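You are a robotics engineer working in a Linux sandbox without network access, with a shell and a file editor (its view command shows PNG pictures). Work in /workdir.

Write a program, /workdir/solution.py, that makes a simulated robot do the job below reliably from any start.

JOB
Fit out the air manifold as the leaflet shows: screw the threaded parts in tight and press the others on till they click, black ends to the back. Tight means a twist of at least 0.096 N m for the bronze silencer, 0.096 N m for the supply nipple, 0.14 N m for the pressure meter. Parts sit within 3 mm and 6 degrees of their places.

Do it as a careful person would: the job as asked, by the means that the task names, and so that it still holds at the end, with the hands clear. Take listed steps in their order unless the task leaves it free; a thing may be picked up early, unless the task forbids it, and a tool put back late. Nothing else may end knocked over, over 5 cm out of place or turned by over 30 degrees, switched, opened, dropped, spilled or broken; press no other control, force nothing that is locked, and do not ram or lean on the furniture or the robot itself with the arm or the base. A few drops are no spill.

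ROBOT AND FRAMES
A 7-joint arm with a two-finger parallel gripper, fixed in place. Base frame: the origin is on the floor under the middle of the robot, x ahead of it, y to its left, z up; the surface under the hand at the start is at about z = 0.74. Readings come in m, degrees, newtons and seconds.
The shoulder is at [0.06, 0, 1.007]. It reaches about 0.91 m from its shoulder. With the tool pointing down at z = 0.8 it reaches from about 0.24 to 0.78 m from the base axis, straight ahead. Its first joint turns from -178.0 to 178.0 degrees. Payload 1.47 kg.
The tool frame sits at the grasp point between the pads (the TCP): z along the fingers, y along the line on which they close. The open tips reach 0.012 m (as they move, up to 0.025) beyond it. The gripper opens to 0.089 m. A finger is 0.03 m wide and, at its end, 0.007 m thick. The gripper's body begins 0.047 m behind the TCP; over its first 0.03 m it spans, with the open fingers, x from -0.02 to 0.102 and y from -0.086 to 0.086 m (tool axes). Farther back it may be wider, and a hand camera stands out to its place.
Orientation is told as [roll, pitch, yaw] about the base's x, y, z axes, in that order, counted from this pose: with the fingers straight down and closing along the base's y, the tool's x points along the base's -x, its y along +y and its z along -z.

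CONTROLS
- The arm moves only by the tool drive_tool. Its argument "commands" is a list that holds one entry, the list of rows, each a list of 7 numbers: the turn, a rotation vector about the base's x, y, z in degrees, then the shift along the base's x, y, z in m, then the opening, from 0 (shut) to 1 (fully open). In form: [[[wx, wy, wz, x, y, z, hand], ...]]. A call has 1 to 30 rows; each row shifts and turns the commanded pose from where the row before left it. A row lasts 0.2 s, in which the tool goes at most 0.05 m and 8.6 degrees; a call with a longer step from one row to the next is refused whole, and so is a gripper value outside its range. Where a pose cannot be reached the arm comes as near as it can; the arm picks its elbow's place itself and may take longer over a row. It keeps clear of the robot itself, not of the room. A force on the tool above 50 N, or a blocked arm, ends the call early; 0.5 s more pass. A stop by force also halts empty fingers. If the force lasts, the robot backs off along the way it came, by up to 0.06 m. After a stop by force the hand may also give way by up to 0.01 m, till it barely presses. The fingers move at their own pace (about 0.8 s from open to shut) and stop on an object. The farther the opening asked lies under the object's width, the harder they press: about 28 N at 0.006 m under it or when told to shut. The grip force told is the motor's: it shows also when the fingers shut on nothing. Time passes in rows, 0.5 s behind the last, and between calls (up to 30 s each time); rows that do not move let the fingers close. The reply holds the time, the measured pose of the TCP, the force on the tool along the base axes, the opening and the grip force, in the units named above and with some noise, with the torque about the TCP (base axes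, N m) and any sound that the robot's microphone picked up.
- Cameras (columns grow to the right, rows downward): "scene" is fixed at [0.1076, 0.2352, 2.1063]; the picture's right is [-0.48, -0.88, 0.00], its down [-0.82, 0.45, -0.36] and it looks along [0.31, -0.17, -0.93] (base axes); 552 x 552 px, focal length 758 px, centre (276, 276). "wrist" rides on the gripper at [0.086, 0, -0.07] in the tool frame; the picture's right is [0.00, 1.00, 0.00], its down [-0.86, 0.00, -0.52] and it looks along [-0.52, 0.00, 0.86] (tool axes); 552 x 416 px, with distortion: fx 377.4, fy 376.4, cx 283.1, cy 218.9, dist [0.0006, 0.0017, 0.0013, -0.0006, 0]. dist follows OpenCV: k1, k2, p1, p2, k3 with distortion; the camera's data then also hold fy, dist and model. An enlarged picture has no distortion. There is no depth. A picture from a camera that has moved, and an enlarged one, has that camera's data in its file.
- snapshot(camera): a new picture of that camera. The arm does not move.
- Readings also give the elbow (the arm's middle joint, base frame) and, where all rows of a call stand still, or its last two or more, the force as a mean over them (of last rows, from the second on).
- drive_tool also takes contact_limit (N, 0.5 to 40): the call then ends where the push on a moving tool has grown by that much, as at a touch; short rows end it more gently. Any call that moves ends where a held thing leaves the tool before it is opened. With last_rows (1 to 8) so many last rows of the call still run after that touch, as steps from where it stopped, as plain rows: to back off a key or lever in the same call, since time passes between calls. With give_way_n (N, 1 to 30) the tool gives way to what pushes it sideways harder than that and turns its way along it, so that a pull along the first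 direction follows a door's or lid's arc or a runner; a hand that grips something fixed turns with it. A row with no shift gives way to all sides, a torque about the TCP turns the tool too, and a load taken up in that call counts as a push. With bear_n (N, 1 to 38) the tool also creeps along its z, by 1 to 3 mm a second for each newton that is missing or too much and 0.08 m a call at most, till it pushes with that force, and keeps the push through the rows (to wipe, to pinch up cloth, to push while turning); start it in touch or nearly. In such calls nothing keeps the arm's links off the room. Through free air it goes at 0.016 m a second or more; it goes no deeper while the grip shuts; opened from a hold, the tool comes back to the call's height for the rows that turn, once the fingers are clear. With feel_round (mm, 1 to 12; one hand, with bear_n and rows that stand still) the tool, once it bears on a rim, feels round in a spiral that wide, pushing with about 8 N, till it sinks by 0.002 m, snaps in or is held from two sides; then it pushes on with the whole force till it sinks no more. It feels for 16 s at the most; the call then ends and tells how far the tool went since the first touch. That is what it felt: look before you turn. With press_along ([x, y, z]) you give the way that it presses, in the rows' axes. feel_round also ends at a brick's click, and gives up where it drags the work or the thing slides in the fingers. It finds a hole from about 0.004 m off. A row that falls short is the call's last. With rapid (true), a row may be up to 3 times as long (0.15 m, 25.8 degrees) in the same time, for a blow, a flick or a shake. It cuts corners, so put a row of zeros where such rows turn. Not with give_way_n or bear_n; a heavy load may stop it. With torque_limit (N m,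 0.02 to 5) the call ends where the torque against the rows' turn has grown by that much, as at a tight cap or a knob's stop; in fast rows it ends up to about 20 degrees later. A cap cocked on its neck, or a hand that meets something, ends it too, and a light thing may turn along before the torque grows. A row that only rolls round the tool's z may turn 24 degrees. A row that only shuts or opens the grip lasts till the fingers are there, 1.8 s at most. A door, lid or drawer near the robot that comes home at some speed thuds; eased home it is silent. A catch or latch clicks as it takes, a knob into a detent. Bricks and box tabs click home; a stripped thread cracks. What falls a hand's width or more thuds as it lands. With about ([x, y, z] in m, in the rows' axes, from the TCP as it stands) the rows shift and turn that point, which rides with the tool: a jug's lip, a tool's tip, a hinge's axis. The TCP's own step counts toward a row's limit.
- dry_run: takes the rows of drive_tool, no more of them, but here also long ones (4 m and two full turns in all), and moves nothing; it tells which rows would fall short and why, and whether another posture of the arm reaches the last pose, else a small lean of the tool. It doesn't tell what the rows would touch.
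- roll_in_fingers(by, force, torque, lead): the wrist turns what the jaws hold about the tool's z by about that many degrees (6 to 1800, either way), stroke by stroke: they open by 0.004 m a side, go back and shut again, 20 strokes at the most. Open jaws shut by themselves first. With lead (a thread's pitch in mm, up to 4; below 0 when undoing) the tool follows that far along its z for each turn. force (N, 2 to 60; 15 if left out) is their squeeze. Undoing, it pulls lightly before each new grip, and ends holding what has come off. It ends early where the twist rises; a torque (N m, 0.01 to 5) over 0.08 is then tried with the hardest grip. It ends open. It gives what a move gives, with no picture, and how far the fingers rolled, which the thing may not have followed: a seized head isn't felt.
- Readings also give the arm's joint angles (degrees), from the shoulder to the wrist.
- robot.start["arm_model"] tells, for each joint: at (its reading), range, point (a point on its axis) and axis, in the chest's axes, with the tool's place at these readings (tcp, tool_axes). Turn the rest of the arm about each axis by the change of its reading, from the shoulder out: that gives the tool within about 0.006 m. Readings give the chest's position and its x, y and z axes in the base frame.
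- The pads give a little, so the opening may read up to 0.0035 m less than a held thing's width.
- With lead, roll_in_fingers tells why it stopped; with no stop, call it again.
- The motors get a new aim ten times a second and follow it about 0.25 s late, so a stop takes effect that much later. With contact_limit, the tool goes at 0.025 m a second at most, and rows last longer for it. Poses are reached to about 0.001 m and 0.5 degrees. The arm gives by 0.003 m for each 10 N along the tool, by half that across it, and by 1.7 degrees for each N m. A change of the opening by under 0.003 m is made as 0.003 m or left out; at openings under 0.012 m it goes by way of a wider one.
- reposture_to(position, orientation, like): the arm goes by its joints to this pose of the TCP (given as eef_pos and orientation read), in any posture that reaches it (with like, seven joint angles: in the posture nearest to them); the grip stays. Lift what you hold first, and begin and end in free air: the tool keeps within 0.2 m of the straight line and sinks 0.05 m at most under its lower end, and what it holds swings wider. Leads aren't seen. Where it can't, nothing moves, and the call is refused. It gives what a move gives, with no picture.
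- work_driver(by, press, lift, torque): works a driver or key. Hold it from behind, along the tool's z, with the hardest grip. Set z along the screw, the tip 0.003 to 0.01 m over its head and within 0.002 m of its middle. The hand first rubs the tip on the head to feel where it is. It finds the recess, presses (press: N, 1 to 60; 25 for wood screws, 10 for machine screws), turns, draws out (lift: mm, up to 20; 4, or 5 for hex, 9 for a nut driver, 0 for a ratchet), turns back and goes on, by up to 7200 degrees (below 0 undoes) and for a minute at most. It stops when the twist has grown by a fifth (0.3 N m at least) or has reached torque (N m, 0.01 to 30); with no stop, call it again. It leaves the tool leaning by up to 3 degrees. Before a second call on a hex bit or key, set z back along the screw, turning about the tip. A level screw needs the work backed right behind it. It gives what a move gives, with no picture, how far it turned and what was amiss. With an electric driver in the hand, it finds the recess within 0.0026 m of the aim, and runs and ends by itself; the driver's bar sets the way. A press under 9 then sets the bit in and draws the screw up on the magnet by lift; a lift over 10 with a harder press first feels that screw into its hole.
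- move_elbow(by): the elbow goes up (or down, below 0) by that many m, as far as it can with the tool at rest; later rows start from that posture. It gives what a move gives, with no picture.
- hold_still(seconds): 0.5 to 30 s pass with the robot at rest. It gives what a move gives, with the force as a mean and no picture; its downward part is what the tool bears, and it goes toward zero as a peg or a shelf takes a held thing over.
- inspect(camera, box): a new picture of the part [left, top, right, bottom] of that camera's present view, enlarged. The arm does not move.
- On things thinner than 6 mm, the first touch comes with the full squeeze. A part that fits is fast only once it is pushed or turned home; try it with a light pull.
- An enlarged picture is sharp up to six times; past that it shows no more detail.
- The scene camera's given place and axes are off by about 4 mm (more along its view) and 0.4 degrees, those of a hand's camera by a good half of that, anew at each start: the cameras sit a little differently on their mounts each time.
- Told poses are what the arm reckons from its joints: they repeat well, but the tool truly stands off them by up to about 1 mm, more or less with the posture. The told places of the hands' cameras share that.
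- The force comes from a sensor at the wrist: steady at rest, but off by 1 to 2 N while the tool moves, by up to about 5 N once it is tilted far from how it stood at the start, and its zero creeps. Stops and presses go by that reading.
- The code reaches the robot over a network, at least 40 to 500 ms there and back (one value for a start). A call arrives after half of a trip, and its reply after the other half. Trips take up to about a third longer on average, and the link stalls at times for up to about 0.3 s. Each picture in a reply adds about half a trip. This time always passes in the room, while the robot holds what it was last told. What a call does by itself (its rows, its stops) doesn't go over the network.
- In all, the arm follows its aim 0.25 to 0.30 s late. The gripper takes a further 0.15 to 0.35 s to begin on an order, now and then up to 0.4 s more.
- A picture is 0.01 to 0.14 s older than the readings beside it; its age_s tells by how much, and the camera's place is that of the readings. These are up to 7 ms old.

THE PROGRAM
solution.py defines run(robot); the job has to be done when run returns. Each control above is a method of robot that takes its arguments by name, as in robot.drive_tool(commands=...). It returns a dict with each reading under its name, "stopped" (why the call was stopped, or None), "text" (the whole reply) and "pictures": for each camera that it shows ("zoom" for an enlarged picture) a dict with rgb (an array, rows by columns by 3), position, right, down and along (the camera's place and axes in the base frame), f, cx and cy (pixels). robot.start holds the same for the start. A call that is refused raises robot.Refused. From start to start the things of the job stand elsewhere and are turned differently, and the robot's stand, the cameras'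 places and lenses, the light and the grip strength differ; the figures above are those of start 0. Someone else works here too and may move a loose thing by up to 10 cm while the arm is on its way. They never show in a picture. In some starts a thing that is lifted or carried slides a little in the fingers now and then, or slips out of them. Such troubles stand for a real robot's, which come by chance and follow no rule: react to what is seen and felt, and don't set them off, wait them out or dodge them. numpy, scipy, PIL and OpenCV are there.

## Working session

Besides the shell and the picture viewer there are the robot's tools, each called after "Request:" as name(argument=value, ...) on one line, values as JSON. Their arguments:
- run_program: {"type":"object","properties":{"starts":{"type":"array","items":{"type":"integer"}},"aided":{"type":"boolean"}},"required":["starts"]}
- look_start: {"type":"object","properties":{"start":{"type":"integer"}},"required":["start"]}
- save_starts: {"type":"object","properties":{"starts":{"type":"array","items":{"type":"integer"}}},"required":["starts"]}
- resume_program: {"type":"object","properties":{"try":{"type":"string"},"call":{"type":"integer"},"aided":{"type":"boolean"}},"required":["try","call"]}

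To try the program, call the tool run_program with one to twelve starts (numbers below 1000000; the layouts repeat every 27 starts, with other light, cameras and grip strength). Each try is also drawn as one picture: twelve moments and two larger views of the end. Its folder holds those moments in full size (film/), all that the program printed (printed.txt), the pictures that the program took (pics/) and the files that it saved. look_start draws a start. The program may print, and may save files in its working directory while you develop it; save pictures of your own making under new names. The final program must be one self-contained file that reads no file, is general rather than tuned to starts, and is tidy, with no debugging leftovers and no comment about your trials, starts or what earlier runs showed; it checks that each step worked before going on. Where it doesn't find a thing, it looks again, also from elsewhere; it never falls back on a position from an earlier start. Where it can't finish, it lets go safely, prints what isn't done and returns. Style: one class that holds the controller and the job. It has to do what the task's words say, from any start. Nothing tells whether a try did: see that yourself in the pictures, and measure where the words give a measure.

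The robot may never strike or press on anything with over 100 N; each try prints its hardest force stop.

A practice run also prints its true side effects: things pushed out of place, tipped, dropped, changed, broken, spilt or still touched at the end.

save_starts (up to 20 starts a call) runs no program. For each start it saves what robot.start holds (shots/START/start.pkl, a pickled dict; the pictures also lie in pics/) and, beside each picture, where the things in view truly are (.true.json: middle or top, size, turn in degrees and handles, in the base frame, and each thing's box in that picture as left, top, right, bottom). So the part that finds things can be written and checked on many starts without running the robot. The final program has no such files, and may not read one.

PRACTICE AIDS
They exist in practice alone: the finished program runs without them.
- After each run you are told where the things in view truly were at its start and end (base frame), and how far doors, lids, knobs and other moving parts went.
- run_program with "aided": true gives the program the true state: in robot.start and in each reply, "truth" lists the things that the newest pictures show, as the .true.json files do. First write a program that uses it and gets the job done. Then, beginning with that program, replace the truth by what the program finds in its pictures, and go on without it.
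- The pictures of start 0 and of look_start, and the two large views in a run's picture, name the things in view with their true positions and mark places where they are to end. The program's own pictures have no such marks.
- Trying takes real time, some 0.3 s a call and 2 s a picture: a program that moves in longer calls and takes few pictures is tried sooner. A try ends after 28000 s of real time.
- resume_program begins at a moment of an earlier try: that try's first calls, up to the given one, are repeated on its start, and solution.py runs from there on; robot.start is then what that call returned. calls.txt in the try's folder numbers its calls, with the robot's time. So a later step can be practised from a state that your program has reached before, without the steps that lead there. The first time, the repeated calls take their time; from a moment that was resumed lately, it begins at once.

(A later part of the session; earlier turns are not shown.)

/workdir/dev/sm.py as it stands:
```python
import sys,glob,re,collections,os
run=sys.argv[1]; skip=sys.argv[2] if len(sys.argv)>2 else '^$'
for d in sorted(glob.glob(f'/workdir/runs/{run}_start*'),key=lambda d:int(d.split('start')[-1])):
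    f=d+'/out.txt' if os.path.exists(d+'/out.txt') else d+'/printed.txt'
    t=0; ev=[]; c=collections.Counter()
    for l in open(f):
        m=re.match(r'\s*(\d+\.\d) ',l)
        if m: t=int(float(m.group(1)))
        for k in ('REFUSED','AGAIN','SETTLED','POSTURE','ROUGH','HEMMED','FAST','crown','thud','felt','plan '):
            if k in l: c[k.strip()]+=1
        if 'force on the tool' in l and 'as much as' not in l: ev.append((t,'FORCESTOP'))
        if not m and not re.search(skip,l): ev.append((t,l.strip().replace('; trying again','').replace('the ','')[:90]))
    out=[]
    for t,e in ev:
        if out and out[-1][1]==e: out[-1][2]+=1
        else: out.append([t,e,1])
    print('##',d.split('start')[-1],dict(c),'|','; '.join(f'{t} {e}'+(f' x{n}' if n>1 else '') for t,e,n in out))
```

Request:
run_program(starts=[58,61,47,66,67,68,69,70,71,72,73,74], aided=true)

```text
start 58: the program ran to its end; ended at 1809 s after 967 calls; force stops 0; side effects: none; picture: runs/029_start58/film.png
truly, at the start (base frame, m): red solenoid valve middle [0.386, 0.106, 0.752], turned 43.0 degrees; green solenoid valve middle [0.656, 0.481, 0.752], turned 18.0 degrees; blue solenoid valve middle [0.322, 0.319, 0.752], turned -162.0 degrees; blanking plate middle [0.504, 0.291, 0.749], turned 135.0 degrees; hose fitting middle [0.664, -0.266, 0.748], turned -51.0 degrees; hose fitting middle [0.641, -0.034, 0.748], turned -24.0 degrees; hose fitting middle [0.436, 0.028, 0.748], turned 142.0 degrees; port stopper middle [0.408, -0.421, 0.748], turned -124.0 degrees; bronze silencer middle [0.694, 0.139, 0.749], turned 122.0 degrees; bronze silencer middle [0.706, -0.028, 0.749], turned 64.0 degrees; supply nipple middle [0.599, -0.414, 0.75], turned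 134.0 degrees; pressure meter middle [0.51, -0.141, 0.759], turned 30.0 degrees; regulator cap middle [0.439, 0.424, 0.752], turned 54.0 degrees
truly, at the end (base frame, m): red solenoid valve middle [0.585, 0.113, 0.801], turned -90.0 degrees; green solenoid valve middle [0.585, 0.071, 0.801], turned -90.0 degrees; blue solenoid valve middle [0.585, 0.029, 0.801], turned -90.0 degrees; blanking plate middle [0.585, -0.013, 0.785], turned -90.0 degrees; hose fitting middle [0.527, 0.113, 0.782], turned -35.0 degrees; hose fitting middle [0.527, 0.071, 0.782], turned -3.0 degrees; hose fitting middle [0.527, 0.029, 0.782], turned -93.0 degrees; port stopper middle [0.527, -0.013, 0.78], turned -44.0 degrees; bronze silencer middle [0.528, -0.06, 0.79], turned 168.0 degrees; bronze silencer middle [0.602, -0.06, 0.79], turned -136.0 degrees; supply nipple middle [0.565, -0.091, 0.789], turned 19.0 degrees; pressure meter middle [0.535, 0.172, 0.786], turned -85.0 degrees; regulator cap middle [0.598, 0.17, 0.788], turned 27.0 degrees; valve block leaflet middle [0.849, 0.069, 0.873], turned -86.0 degrees

start 61: the program ran to its end; ended at 1831 s after 842 calls; force stops 0; side effects: none; picture: runs/029_start61/film.png
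truly, at the start (base frame, m): red solenoid valve middle [0.504, 0.353, 0.752], turned -164.0 degrees; green solenoid valve middle [0.46, 0.2, 0.752], turned -125.0 degrees; blue solenoid valve middle [0.614, 0.42, 0.752], turned -32.0 degrees; blanking plate middle [0.513, 0.453, 0.749], turned 112.0 degrees; hose fitting middle [0.729, -0.1, 0.748], turned -78.0 degrees; hose fitting middle [0.477, -0.142, 0.748], turned 65.0 degrees; hose fitting middle [0.818, -0.227, 0.748], turned 107.0 degrees; port stopper middle [0.405, -0.258, 0.748], turned -155.0 degrees; bronze silencer middle [0.709, -0.174, 0.749], turned -169.0 degrees; bronze silencer middle [0.481, -0.05, 0.749], turned 104.0 degrees; supply nipple middle [0.592, -0.393, 0.75], turned -35.0 degrees; pressure meter middle [0.696, -0.343, 0.759], turned 116.0 degrees; regulator cap middle [0.727, 0.168, 0.752], turned -139.0 degrees
truly, at the end (base frame, m): red solenoid valve middle [0.635, 0.113, 0.801], turned -90.0 degrees; green solenoid valve middle [0.635, 0.071, 0.801], turned -90.0 degrees; blue solenoid valve middle [0.635, 0.029, 0.801], turned -91.0 degrees; blanking plate middle [0.635, -0.013, 0.785], turned -90.0 degrees; hose fitting middle [0.577, 0.029, 0.782], turned -26.0 degrees; hose fitting middle [0.577, 0.113, 0.782], turned -86.0 degrees; hose fitting middle [0.577, 0.071, 0.782], turned -91.0 degrees; port stopper middle [0.577, -0.013, 0.78], turned -44.0 degrees; bronze silencer middle [0.652, -0.06, 0.79], turned -103.0 degrees; bronze silencer middle [0.578, -0.06, 0.79], turned -88.0 degrees; supply nipple middle [0.615, -0.091, 0.789], turned 77.0 degrees; pressure meter middle [0.585, 0.172, 0.786], turned 153.0 degrees; regulator cap middle [0.648, 0.17, 0.788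], turned -133.0 degrees; valve block leaflet middle [0.908, 0.036, 0.873], turned -95.0 degrees

start 47: the program ran to its end; ended at 2175 s after 1024 calls; force stops 0; side effects: none; picture: runs/029_start47/film.png
truly, at the start (base frame, m): red solenoid valve middle [0.609, 0.362, 0.752], turned -80.0 degrees; green solenoid valve middle [0.516, 0.227, 0.752], turned -142.0 degrees; blue solenoid valve middle [0.644, 0.249, 0.752], turned 138.0 degrees; blanking plate middle [0.504, 0.054, 0.749], turned 168.0 degrees; hose fitting middle [0.62, -0.437, 0.748], turned 38.0 degrees; hose fitting middle [0.543, -0.071, 0.748], turned -48.0 degrees; hose fitting middle [0.692, -0.249, 0.763], turned -44.0 degrees; port stopper middle [0.498, -0.109, 0.748], turned -91.0 degrees; bronze silencer middle [0.703, -0.479, 0.749], turned -179.0 degrees; bronze silencer middle [0.766, -0.087, 0.749], turned 164.0 degrees; supply nipple middle [0.57, -0.361, 0.75], turned 137.0 degrees; pressure meter middle [0.742, -0.26, 0.759], turned -107.0 degrees; regulator cap middle [0.796, 0.358, 0.752], turned 144.0 degrees
truly, at the end (base frame, m): red solenoid valve middle [0.685, 0.063, 0.801], turned -90.0 degrees; green solenoid valve middle [0.685, 0.021, 0.801], turned -90.0 degrees; blue solenoid valve middle [0.685, -0.021, 0.801], turned -90.0 degrees; blanking plate middle [0.685, -0.063, 0.785], turned -90.0 degrees; hose fitting middle [0.627, -0.021, 0.782], turned -76.0 degrees; hose fitting middle [0.627, 0.021, 0.782], turned -112.0 degrees; hose fitting middle [0.627, 0.063, 0.782], turned 4.0 degrees; port stopper middle [0.627, -0.063, 0.78], turned -100.0 degrees; bronze silencer middle [0.628, -0.11, 0.79], turned -120.0 degrees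; bronze silencer middle [0.702, -0.11, 0.79], turned -164.0 degrees; supply nipple middle [0.692, -0.294, 0.771], turned -75.0 degrees; pressure meter middle [0.635, 0.122, 0.786], turned -123.0 degrees; regulator cap middle [0.698, 0.12, 0.788], turned 44.0 degrees; valve block leaflet middle [0.948, 0.03, 0.873], turned -100.0 degrees

start 66: the program ran to its end; ended at 1635 s after 866 calls; force stops 0; side effects: none; picture: runs/029_start66/film.png
truly, at the start (base frame, m): red solenoid valve middle [0.4, -0.012, 0.752], turned 73.0 degrees; green solenoid valve middle [0.437, 0.125, 0.752], turned -97.0 degrees; blue solenoid valve middle [0.407, 0.219, 0.752], turned -94.0 degrees; blanking plate middle [0.566, 0.282, 0.749], turned 65.0 degrees; hose fitting middle [0.742, -0.186, 0.748], turned 178.0 degrees; hose fitting middle [0.675, -0.157, 0.748], turned -141.0 degrees; hose fitting middle [0.482, 0.014, 0.748], turned 24.0 degrees; port stopper middle [0.49, -0.373, 0.748], turned -161.0 degrees; bronze silencer middle [0.669, 0.01, 0.749], turned 153.0 degrees; bronze silencer middle [0.421, -0.13, 0.749], turned 148.0 degrees; supply nipple middle [0.685, -0.346, 0.75], turned -95.0 degrees; pressure meter middle [0.487, -0.256, 0.759], turned -162.0 degrees; regulator cap middle [0.53, 0.394, 0.752], turned -115.0 degrees
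truly, at the end (base frame, m): red solenoid valve middle [0.585, 0.113, 0.801], turned -90.0 degrees; green solenoid valve middle [0.585, 0.071, 0.801], turned -90.0 degrees; blue solenoid valve middle [0.585, 0.029, 0.801], turned -90.0 degrees; blanking plate middle [0.585, -0.013, 0.785], turned -90.0 degrees; hose fitting middle [0.527, 0.071, 0.782], turned -51.0 degrees; hose fitting middle [0.527, 0.029, 0.782], turned -11.0 degrees; hose fitting middle [0.527, 0.113, 0.782], turned -66.0 degrees; port stopper middle [0.527, -0.013, 0.78], turned 83.0 degrees; bronze silencer middle [0.528, -0.06, 0.79], turned -171.0 degrees; bronze silencer middle [0.602, -0.06, 0.79], turned 75.0 degrees; supply nipple middle [0.565, -0.091, 0.789], turned 76.0 degrees; pressure meter middle [0.535, 0.172, 0.786], turned -108.0 degrees; regulator cap middle [0.598, 0.17, 0.788], turned -141.0 degrees; valve block leaflet middle [0.84, 0.108, 0.873], turned -91.0 degrees

start 67: the program ran to its end; ended at 1883 s after 1059 calls; force stops 0; side effects: none; picture: runs/029_start67/film.png
truly, at the start (base frame, m): red solenoid valve middle [0.404, 0.338, 0.752], turned -134.0 degrees; green solenoid valve middle [0.611, 0.505, 0.752], turned 162.0 degrees; blue solenoid valve middle [0.515, 0.301, 0.752], turned 154.0 degrees; blanking plate middle [0.706, 0.186, 0.749], turned 156.0 degrees; hose fitting middle [0.633, -0.155, 0.748], turned -61.0 degrees; hose fitting middle [0.546, -0.216, 0.748], turned 12.0 degrees; hose fitting middle [0.391, -0.252, 0.748], turned -116.0 degrees; port stopper middle [0.625, -0.45, 0.748], turned -135.0 degrees; bronze silencer middle [0.708, 0.077, 0.749], turned -54.0 degrees; bronze silencer middle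 [0.477, -0.347, 0.749], turned 48.0 degrees; supply nipple middle [0.692, -0.325, 0.75], turned 164.0 degrees; pressure meter middle [0.772, -0.132, 0.759], turned 158.0 degrees; regulator cap middle [0.658, 0.306, 0.752], turned -175.0 degrees
truly, at the end (base frame, m): red solenoid valve middle [0.635, 0.113, 0.801], turned -90.0 degrees; green solenoid valve middle [0.635, 0.071, 0.801], turned -90.0 degrees; blue solenoid valve middle [0.635, 0.029, 0.801], turned -90.0 degrees; blanking plate middle [0.635, -0.013, 0.785], turned -90.0 degrees; hose fitting middle [0.577, 0.071, 0.782], turned 134.0 degrees; hose fitting middle [0.577, 0.113, 0.782], turned -43.0 degrees; hose fitting middle [0.577, 0.029, 0.782], turned -41.0 degrees; port stopper middle [0.577, -0.013, 0.78], turned -62.0 degrees; bronze silencer middle [0.652, -0.06, 0.79], turned -103.0 degrees; bronze silencer middle [0.578, -0.06, 0.79], turned 74.0 degrees; supply nipple middle [0.479, -0.44, 0.75], turned -144.0 degrees; pressure meter middle [0.585, 0.172, 0.786], turned 174.0 degrees; regulator cap middle [0.648, 0.17, 0.788], turned -179.0 degrees; valve block leaflet middle [0.873, 0.144, 0.873], turned -83.0 degrees

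start 68: the program ran to its end; ended at 1874 s after 959 calls; force stops 0; side effects: none; picture: runs/029_start68/film.png
truly, at the start (base frame, m): red solenoid valve middle [0.498, 0.207, 0.752], turned -180.0 degrees; green solenoid valve middle [0.469, 0.129, 0.752], turned 98.0 degrees; blue solenoid valve middle [0.628, 0.423, 0.752], turned -108.0 degrees; blanking plate middle [0.486, 0.307, 0.749], turned -126.0 degrees; hose fitting middle [0.741, -0.207, 0.748], turned -129.0 degrees; hose fitting middle [0.687, 0.025, 0.749], turned 48.0 degrees; hose fitting middle [0.478, -0.269, 0.748], turned 103.0 degrees; port stopper middle [0.746, 0.021, 0.748], turned 116.0 degrees; bronze silencer middle [0.715, -0.042, 0.749], turned 117.0 degrees; bronze silencer middle [0.736, -0.13, 0.749], turned -57.0 degrees; supply nipple middle [0.6, -0.388, 0.75], turned 55.0 degrees; pressure meter middle [0.417, 0.044, 0.759], turned -78.0 degrees; regulator cap middle [0.427, 0.399, 0.752], turned -168.0 degrees
truly, at the end (base frame, m): red solenoid valve middle [0.635, 0.163, 0.801], turned -90.0 degrees; green solenoid valve middle [0.635, 0.121, 0.801], turned -90.0 degrees; blue solenoid valve middle [0.635, 0.079, 0.801], turned -90.0 degrees; blanking plate middle [0.635, 0.037, 0.785], turned -90.0 degrees; hose fitting middle [0.577, 0.121, 0.782], turned -101.0 degrees; hose fitting middle [0.577, 0.079, 0.782], turned -85.0 degrees; hose fitting middle [0.577, 0.163, 0.782], turned 42.0 degrees; port stopper middle [0.577, 0.037, 0.78], turned -101.0 degrees; bronze silencer middle [0.652, -0.01, 0.79], turned -76.0 degrees; bronze silencer middle [0.578, -0.01, 0.79], turned -88.0 degrees; supply nipple middle [0.615, -0.041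, 0.789], turned 75.0 degrees; pressure meter middle [0.585, 0.222, 0.786], turned -25.0 degrees; regulator cap middle [0.648, 0.22, 0.788], turned 168.0 degrees; valve block leaflet middle [0.9, 0.092, 0.873], turned -85.0 degrees

start 69: the program ran to its end; ended at 2032 s after 1079 calls; force stops 0; side effects: none; picture: runs/029_start69/film.png
truly, at the start (base frame, m): red solenoid valve middle [0.62, 0.393, 0.752], turned 85.0 degrees; green solenoid valve middle [0.639, 0.535, 0.752], turned 160.0 degrees; blue solenoid valve middle [0.49, 0.538, 0.752], turned -14.0 degrees; blanking plate middle [0.438, 0.322, 0.749], turned -79.0 degrees; hose fitting middle [0.721, 0.245, 0.748], turned 161.0 degrees; hose fitting middle [0.422, -0.065, 0.748], turned 83.0 degrees; hose fitting middle [0.792, -0.087, 0.748], turned -96.0 degrees; port stopper middle [0.509, -0.004, 0.748], turned 145.0 degrees; bronze silencer middle [0.804, -0.256, 0.749], turned 119.0 degrees; bronze silencer middle [0.433, 0.018, 0.749], turned 35.0 degrees; supply nipple middle [0.721, 0.065, 0.75], turned 123.0 degrees; pressure meter middle [0.559, -0.332, 0.759], turned -111.0 degrees; regulator cap middle [0.534, 0.314, 0.752], turned -91.0 degrees
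truly, at the end (base frame, m): red solenoid valve middle [0.635, 0.213, 0.801], turned -90.0 degrees; green solenoid valve middle [0.635, 0.171, 0.801], turned -90.0 degrees; blue solenoid valve middle [0.635, 0.129, 0.801], turned -90.0 degrees; blanking plate middle [0.635, 0.087, 0.785], turned -90.0 degrees; hose fitting middle [0.577, 0.213, 0.782], turned 61.0 degrees; hose fitting middle [0.577, 0.171, 0.782], turned 80.0 degrees; hose fitting middle [0.577, 0.129, 0.782], turned -58.0 degrees; port stopper middle [0.577, 0.087, 0.78], turned -25.0 degrees; bronze silencer middle [0.652, 0.04, 0.79], turned -60.0 degrees; bronze silencer middle [0.578, 0.04, 0.79], turned -72.0 degrees; supply nipple middle [0.615, 0.009, 0.789], turned 59.0 degrees; pressure meter middle [0.585, 0.272, 0.786], turned -48.0 degrees; regulator cap middle [0.648, 0.27, 0.788], turned -97.0 degrees; valve block leaflet middle [0.889, 0.158, 0.873], turned -91.0 degrees

start 70: the program ran to its end; ended at 1962 s after 1048 calls; force stops 0; side effects: none; picture: runs/029_start70/film.png
truly, at the start (base frame, m): red solenoid valve middle [0.591, 0.347, 0.752], turned 56.0 degrees; green solenoid valve middle [0.832, 0.281, 0.752], turned -81.0 degrees; blue solenoid valve middle [0.684, 0.254, 0.752], turned -57.0 degrees; blanking plate middle [0.541, -0.078, 0.749], turned -141.0 degrees; hose fitting middle [0.772, -0.305, 0.748], turned 153.0 degrees; hose fitting middle [0.561, -0.227, 0.748], turned 76.0 degrees; hose fitting middle [0.492, -0.259, 0.748], turned -46.0 degrees; port stopper middle [0.756, -0.154, 0.748], turned 34.0 degrees; bronze silencer middle [0.462, -0.121, 0.749], turned -29.0 degrees; bronze silencer middle [0.542,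 -0.161, 0.749], turned -122.0 degrees; supply nipple middle [0.686, -0.199, 0.749], turned -108.0 degrees; pressure meter middle [0.727, -0.365, 0.759], turned -123.0 degrees; regulator cap middle [0.525, 0.13, 0.752], turned 171.0 degrees
truly, at the end (base frame, m): red solenoid valve middle [0.685, 0.063, 0.801], turned -90.0 degrees; green solenoid valve middle [0.685, 0.021, 0.801], turned -90.0 degrees; blue solenoid valve middle [0.685, -0.021, 0.801], turned -90.0 degrees; blanking plate middle [0.685, -0.063, 0.785], turned -90.0 degrees; hose fitting middle [0.627, 0.021, 0.782], turned -101.0 degrees; hose fitting middle [0.627, 0.063, 0.782], turned 40.0 degrees; hose fitting middle [0.627, -0.021, 0.782], turned -66.0 degrees; port stopper middle [0.627, -0.063, 0.78], turned -60.0 degrees; bronze silencer middle [0.628, -0.11, 0.79], turned -120.0 degrees; bronze silencer middle [0.702, -0.11, 0.79], turned -105.0 degrees; supply nipple middle [0.665, -0.141, 0.789], turned -106.0 degrees; pressure meter middle [0.635, 0.122, 0.786], turned -31.0 degrees; regulator cap middle [0.698, 0.12, 0.788], turned 166.0 degrees; valve block leaflet middle [0.954, -0.038, 0.873], turned -89.0 degrees

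start 71: the program ran to its end; ended at 1990 s after 1010 calls; force stops 0; side effects: none; picture: runs/029_start71/film.png
truly, at the start (base frame, m): red solenoid valve middle [0.683, 0.204, 0.752], turned -108.0 degrees; green solenoid valve middle [0.795, 0.241, 0.752], turned -50.0 degrees; blue solenoid valve middle [0.565, 0.415, 0.752], turned -113.0 degrees; blanking plate middle [0.508, 0.247, 0.749], turned 37.0 degrees; hose fitting middle [0.457, 0.066, 0.748], turned -77.0 degrees; hose fitting middle [0.714, -0.336, 0.748], turned 106.0 degrees; hose fitting middle [0.441, -0.438, 0.748], turned -36.0 degrees; port stopper middle [0.433, -0.34, 0.748], turned 170.0 degrees; bronze silencer middle [0.578, -0.447, 0.749], turned 173.0 degrees; bronze silencer middle [0.706, 0.004, 0.749], turned 80.0 degrees; supply nipple middle [0.442, -0.199, 0.75], turned -45.0 degrees; pressure meter middle [0.364, -0.283, 0.759], turned 131.0 degrees; regulator cap middle [0.388, 0.292, 0.752], turned 47.0 degrees
truly, at the end (base frame, m): red solenoid valve middle [0.585, 0.063, 0.801], turned -90.0 degrees; green solenoid valve middle [0.585, 0.021, 0.801], turned -90.0 degrees; blue solenoid valve middle [0.585, -0.021, 0.801], turned -90.0 degrees; blanking plate middle [0.585, -0.063, 0.785], turned -90.0 degrees; hose fitting middle [0.527, 0.063, 0.782], turned -59.0 degrees; hose fitting middle [0.527, 0.021, 0.782], turned 18.0 degrees; hose fitting middle [0.527, -0.021, 0.782], turned 64.0 degrees; port stopper middle [0.527, -0.063, 0.78], turned -26.0 degrees; bronze silencer middle [0.528, -0.11, 0.79], turned -136.0 degrees; bronze silencer middle [0.602, -0.11, 0.79], turned 75.0 degrees; supply nipple middle [0.565,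 -0.141, 0.789], turned -104.0 degrees; pressure meter middle [0.535, 0.122, 0.786], turned -173.0 degrees; regulator cap middle [0.598, 0.12, 0.788], turned 17.0 degrees; valve block leaflet middle [0.84, -0.08, 0.873], turned -89.0 degrees

start 72: the program ran to its end; ended at 1680 s after 759 calls; force stops 0; side effects: none; picture: runs/029_start72/film.png
truly, at the start (base frame, m): red solenoid valve middle [0.667, 0.169, 0.752], turned 155.0 degrees; green solenoid valve middle [0.423, 0.181, 0.752], turned 91.0 degrees; blue solenoid valve middle [0.442, 0.359, 0.752], turned 88.0 degrees; blanking plate middle [0.605, 0.427, 0.749], turned -149.0 degrees; hose fitting middle [0.459, -0.119, 0.748], turned 14.0 degrees; hose fitting middle [0.436, -0.194, 0.748], turned 89.0 degrees; hose fitting middle [0.371, -0.273, 0.748], turned 1.0 degrees; port stopper middle [0.686, -0.337, 0.748], turned -59.0 degrees; bronze silencer middle [0.705, -0.259, 0.749], turned 99.0 degrees; bronze silencer middle [0.676, -0.128, 0.749], turned -114.0 degrees; supply nipple middle [0.518, -0.107, 0.75], turned -99.0 degrees; pressure meter middle [0.675, -0.02, 0.759], turned -101.0 degrees; regulator cap middle [0.606, 0.329, 0.752], turned -75.0 degrees
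truly, at the end (base frame, m): red solenoid valve middle [0.585, 0.163, 0.801], turned -90.0 degrees; green solenoid valve middle [0.585, 0.121, 0.801], turned -90.0 degrees; blue solenoid valve middle [0.585, 0.079, 0.801], turned -90.0 degrees; blanking plate middle [0.585, 0.037, 0.785], turned -90.0 degrees; hose fitting middle [0.527, 0.163, 0.782], turned 25.0 degrees; hose fitting middle [0.527, 0.079, 0.782], turned 15.0 degrees; hose fitting middle [0.527, 0.121, 0.782], turned 18.0 degrees; port stopper middle [0.527, 0.037, 0.78], turned -30.0 degrees; bronze silencer middle [0.602, -0.01, 0.79], turned -90.0 degrees; bronze silencer middle [0.528, -0.01, 0.79], turned 61.0 degrees; supply nipple middle [0.565, -0.041, 0.789], turned 1.0 degrees; pressure meter middle [0.535, 0.222, 0.786], turned -67.0 degrees; regulator cap middle [0.598, 0.22, 0.788], turned -75.0 degrees; valve block leaflet middle [0.839, 0.107, 0.873], turned -84.0 degrees

start 73: the program ran to its end; ended at 1944 s after 898 calls; force stops 0; side effects: none; picture: runs/029_start73/film.png
truly, at the start (base frame, m): red solenoid valve middle [0.592, 0.486, 0.752], turned -34.0 degrees; green solenoid valve middle [0.377, 0.127, 0.752], turned -105.0 degrees; blue solenoid valve middle [0.678, 0.39, 0.752], turned -176.0 degrees; blanking plate middle [0.455, 0.214, 0.749], turned -94.0 degrees; hose fitting middle [0.359, -0.095, 0.748], turned 57.0 degrees; hose fitting middle [0.682, -0.415, 0.748], turned -72.0 degrees; hose fitting middle [0.68, -0.233, 0.748], turned 97.0 degrees; port stopper middle [0.48, -0.332, 0.748], turned 102.0 degrees; bronze silencer middle [0.742, -0.2, 0.749], turned -63.0 degrees; bronze silencer middle [0.446, 0.065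, 0.749], turned 120.0 degrees; supply nipple middle [0.658, -0.3, 0.75], turned -8.0 degrees; pressure meter middle [0.392, -0.238, 0.759], turned -163.0 degrees; regulator cap middle [0.447, 0.283, 0.752], turned -29.0 degrees
truly, at the end (base frame, m): red solenoid valve middle [0.585, 0.163, 0.801], turned -90.0 degrees; green solenoid valve middle [0.585, 0.121, 0.801], turned -90.0 degrees; blue solenoid valve middle [0.585, 0.079, 0.801], turned -90.0 degrees; blanking plate middle [0.585, 0.037, 0.785], turned -90.0 degrees; hose fitting middle [0.527, 0.079, 0.782], turned 14.0 degrees; hose fitting middle [0.527, 0.163, 0.782], turned 41.0 degrees; hose fitting middle [0.527, 0.121, 0.782], turned 18.0 degrees; port stopper middle [0.527, 0.037, 0.78], turned 33.0 degrees; bronze silencer middle [0.602, -0.01, 0.79], turned -88.0 degrees; bronze silencer middle [0.528, -0.01, 0.79], turned 149.0 degrees; supply nipple middle [0.565, -0.041, 0.789], turned -106.0 degrees; pressure meter middle [0.535, 0.222, 0.786], turned -106.0 degrees; regulator cap middle [0.598, 0.22, 0.788], turned -38.0 degrees; valve block leaflet middle [0.816, 0.08, 0.873], turned -93.0 degrees

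start 74: the program ran to its end; ended at 1626 s after 879 calls; force stops 0; side effects: none; picture: runs/029_start74/film.png
truly, at the start (base frame, m): red solenoid valve middle [0.609, 0.362, 0.752], turned -80.0 degrees; green solenoid valve middle [0.516, 0.227, 0.752], turned -142.0 degrees; blue solenoid valve middle [0.644, 0.249, 0.752], turned 138.0 degrees; blanking plate middle [0.504, 0.054, 0.749], turned 168.0 degrees; hose fitting middle [0.62, -0.437, 0.748], turned 38.0 degrees; hose fitting middle [0.543, -0.071, 0.748], turned -48.0 degrees; hose fitting middle [0.692, -0.249, 0.763], turned -44.0 degrees; port stopper middle [0.498, -0.109, 0.748], turned -91.0 degrees; bronze silencer middle [0.703, -0.479, 0.749], turned -179.0 degrees; bronze silencer middle [0.766, -0.087, 0.749], turned 164.0 degrees; supply nipple middle [0.57, -0.361, 0.75], turned 137.0 degrees; pressure meter middle [0.742, -0.26, 0.759], turned -107.0 degrees; regulator cap middle [0.796, 0.358, 0.752], turned 144.0 degrees
truly, at the end (base frame, m): red solenoid valve middle [0.685, 0.063, 0.801], turned -90.0 degrees; green solenoid valve middle [0.685, 0.021, 0.801], turned -90.0 degrees; blue solenoid valve middle [0.685, -0.021, 0.801], turned -90.0 degrees; blanking plate middle [0.685, -0.063, 0.785], turned -90.0 degrees; hose fitting middle [0.627, -0.021, 0.782], turned -72.0 degrees; hose fitting middle [0.627, 0.021, 0.782], turned -109.0 degrees; hose fitting middle [0.627, 0.063, 0.782], turned -10.0 degrees; port stopper middle [0.627, -0.063, 0.78], turned -50.0 degrees; bronze silencer middle [0.702, -0.11, 0.79], turned -104.0 degrees; bronze silencer middle [0.628, -0.11, 0.79], turned -125.0 degrees; supply nipple middle [0.665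, -0.141, 0.789], turned 118.0 degrees; pressure meter middle [0.635, 0.122, 0.786], turned 167.0 degrees; regulator cap middle [0.698, 0.12, 0.788], turned 25.0 degrees; valve block leaflet middle [0.948, 0.03, 0.873], turned -100.0 degrees
```

```bash
cd /workdir; ls; python3 dev/sm.py 029 | head -120
```

```text
dev
pics
runs
shots
solution.py
start0
tmp
## 47 {'plan': 40, 'felt': 3, 'SETTLED': 1} | 1069 nipple: nipple slipped out of fingers; 2167 not fitted: nipple
## 58 {'plan': 36, 'felt': 6, 'HEMMED': 1, 'crown': 1, 'SETTLED': 2} | 51 meter: meter is not where it was; 1803 all parts are fitted
## 61 {'plan': 31, 'felt': 5, 'HEMMED': 1, 'SETTLED': 1} | 1824 all parts are fitted
## 66 {'plan': 32, 'SETTLED': 2, 'HEMMED': 1, 'felt': 5} | 359 silencer: silencer is not where it was; 1629 all parts are fitted
## 67 {'HEMMED': 1, 'plan': 42, 'SETTLED': 2, 'felt': 7} | 1877 not fitted: nipple
## 68 {'plan': 36, 'POSTURE': 1, 'HEMMED': 1, 'felt': 2} | 223 silencer: silencer slipped out of fingers; 1204 blue: blue slipped out of fingers x2; 1868 all parts are fitted
## 69 {'plan': 42, 'felt': 6, 'SETTLED': 3, 'ROUGH': 1} | 2025 all parts are fitted
## 70 {'plan': 40, 'felt': 5, 'thud': 2, 'POSTURE': 2, 'SETTLED': 1} | 392 silencer: silencer is not where it was; 664 nipple: nipple slipped out of fingers x2; 1054 red: red slipped out of fingers; 1383 blank: blank slipped out of fingers; 1955 all parts are fitted
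## 71 {'plan': 38, 'ROUGH': 2, 'thud': 1, 'POSTURE': 1, 'felt': 8, 'SETTLED': 1} | 440 silencer: silencer slipped out of fingers; 642 nipple: nipple slipped out of fingers x3; 1595 fitting: fitting slipped out of fingers; 1983 all parts are fitted
## 72 {'plan': 27, 'SETTLED': 3, 'HEMMED': 1, 'felt': 3} | 1673 all parts are fitted
## 73 {'plan': 32, 'felt': 7, 'HEMMED': 1, 'SETTLED': 1} | 494 silencer: silencer slipped out of fingers; 1937 all parts are fitted
## 74 {'plan': 32, 'felt': 5, 'SETTLED': 3, 'thud': 1, 'POSTURE': 1} | 78 meter: meter is not where it was; 958 red: red slipped out of fingers; 1135 green: green slipped out of fingers; 1619 all parts are fitted
```

```bash
cd /workdir; wc -l dev/src/*.py; cat dev/lt.sh; cat dev/sm.py; ls runs | tail -30
```

```text
  214 dev/src/a_geom.py
  168 dev/src/b_models.py
  366 dev/src/c_vision.py
  180 dev/src/d_plan.py
  758 dev/src/e_job.py
 1686 total
#!/bin/bash
# usage: lt.sh run start t0 t1 ; env G = grep -v pattern
awk -v a=$3 -v b=$4 '{ if ($1+0>0) t=$1+0; if (t>=a && t<=b) print }' /workdir/runs/$1_start$2/out.txt | sed "s/; the commanded pose is now the measured one//; s/the tool went since the first touch/went/; s/stopped in row [0-9]*: it sank and bears again, or is held from two sides/SANK/; s/, /,/g; s/  */ /g; s/stopped: the twist at the wrist rose to the torque asked for/TIGHT/; s/; trying again//" | grep -v -E "${G:-^$}" | cut -c1-${W:-170}
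import sys,glob,re,collections,os
run=sys.argv[1]; skip=sys.argv[2] if len(sys.argv)>2 else '^$'
for d in sorted(glob.glob(f'/workdir/runs/{run}_start*'),key=lambda d:int(d.split('start')[-1])):
    f=d+'/out.txt' if os.path.exists(d+'/out.txt') else d+'/printed.txt'
    t=0; ev=[]; c=collections.Counter()
    for l in open(f):
        m=re.match(r'\s*(\d+\.\d) ',l)
        if m: t=int(float(m.group(1)))
        for k in ('REFUSED','AGAIN','SETTLED','POSTURE','ROUGH','HEMMED','FAST','crown','thud','felt','plan '):
            if k in l: c[k.strip()]+=1
        if 'force on the tool' in l and 'as much as' not in l: ev.append((t,'FORCESTOP'))
        if not m and not re.search(skip,l): ev.append((t,l.strip().replace('; trying again','').replace('the ','')[:90]))
    out=[]
    for t,e in ev:
        if out and out[-1][1]==e: out[-1][2]+=1
        else: out.append([t,e,1])
    print('##',d.split('start')[-1],dict(c),'|','; '.join(f'{t} {e}'+(f' x{n}' if n>1 else '') for t,e,n in out))
024_start46
024_start47
024_start48
024_start49
025_start34
027_start47
028_start54
028_start55
028_start56
028_start57
028_start58
028_start59
028_start60
028_start61
028_start62
028_start63
028_start64
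028_start65
029_start47
029_start58
029_start61
029_start66
029_start67
029_start68
029_start69
029_start70
029_start71
029_start72
029_start73
029_start74
```

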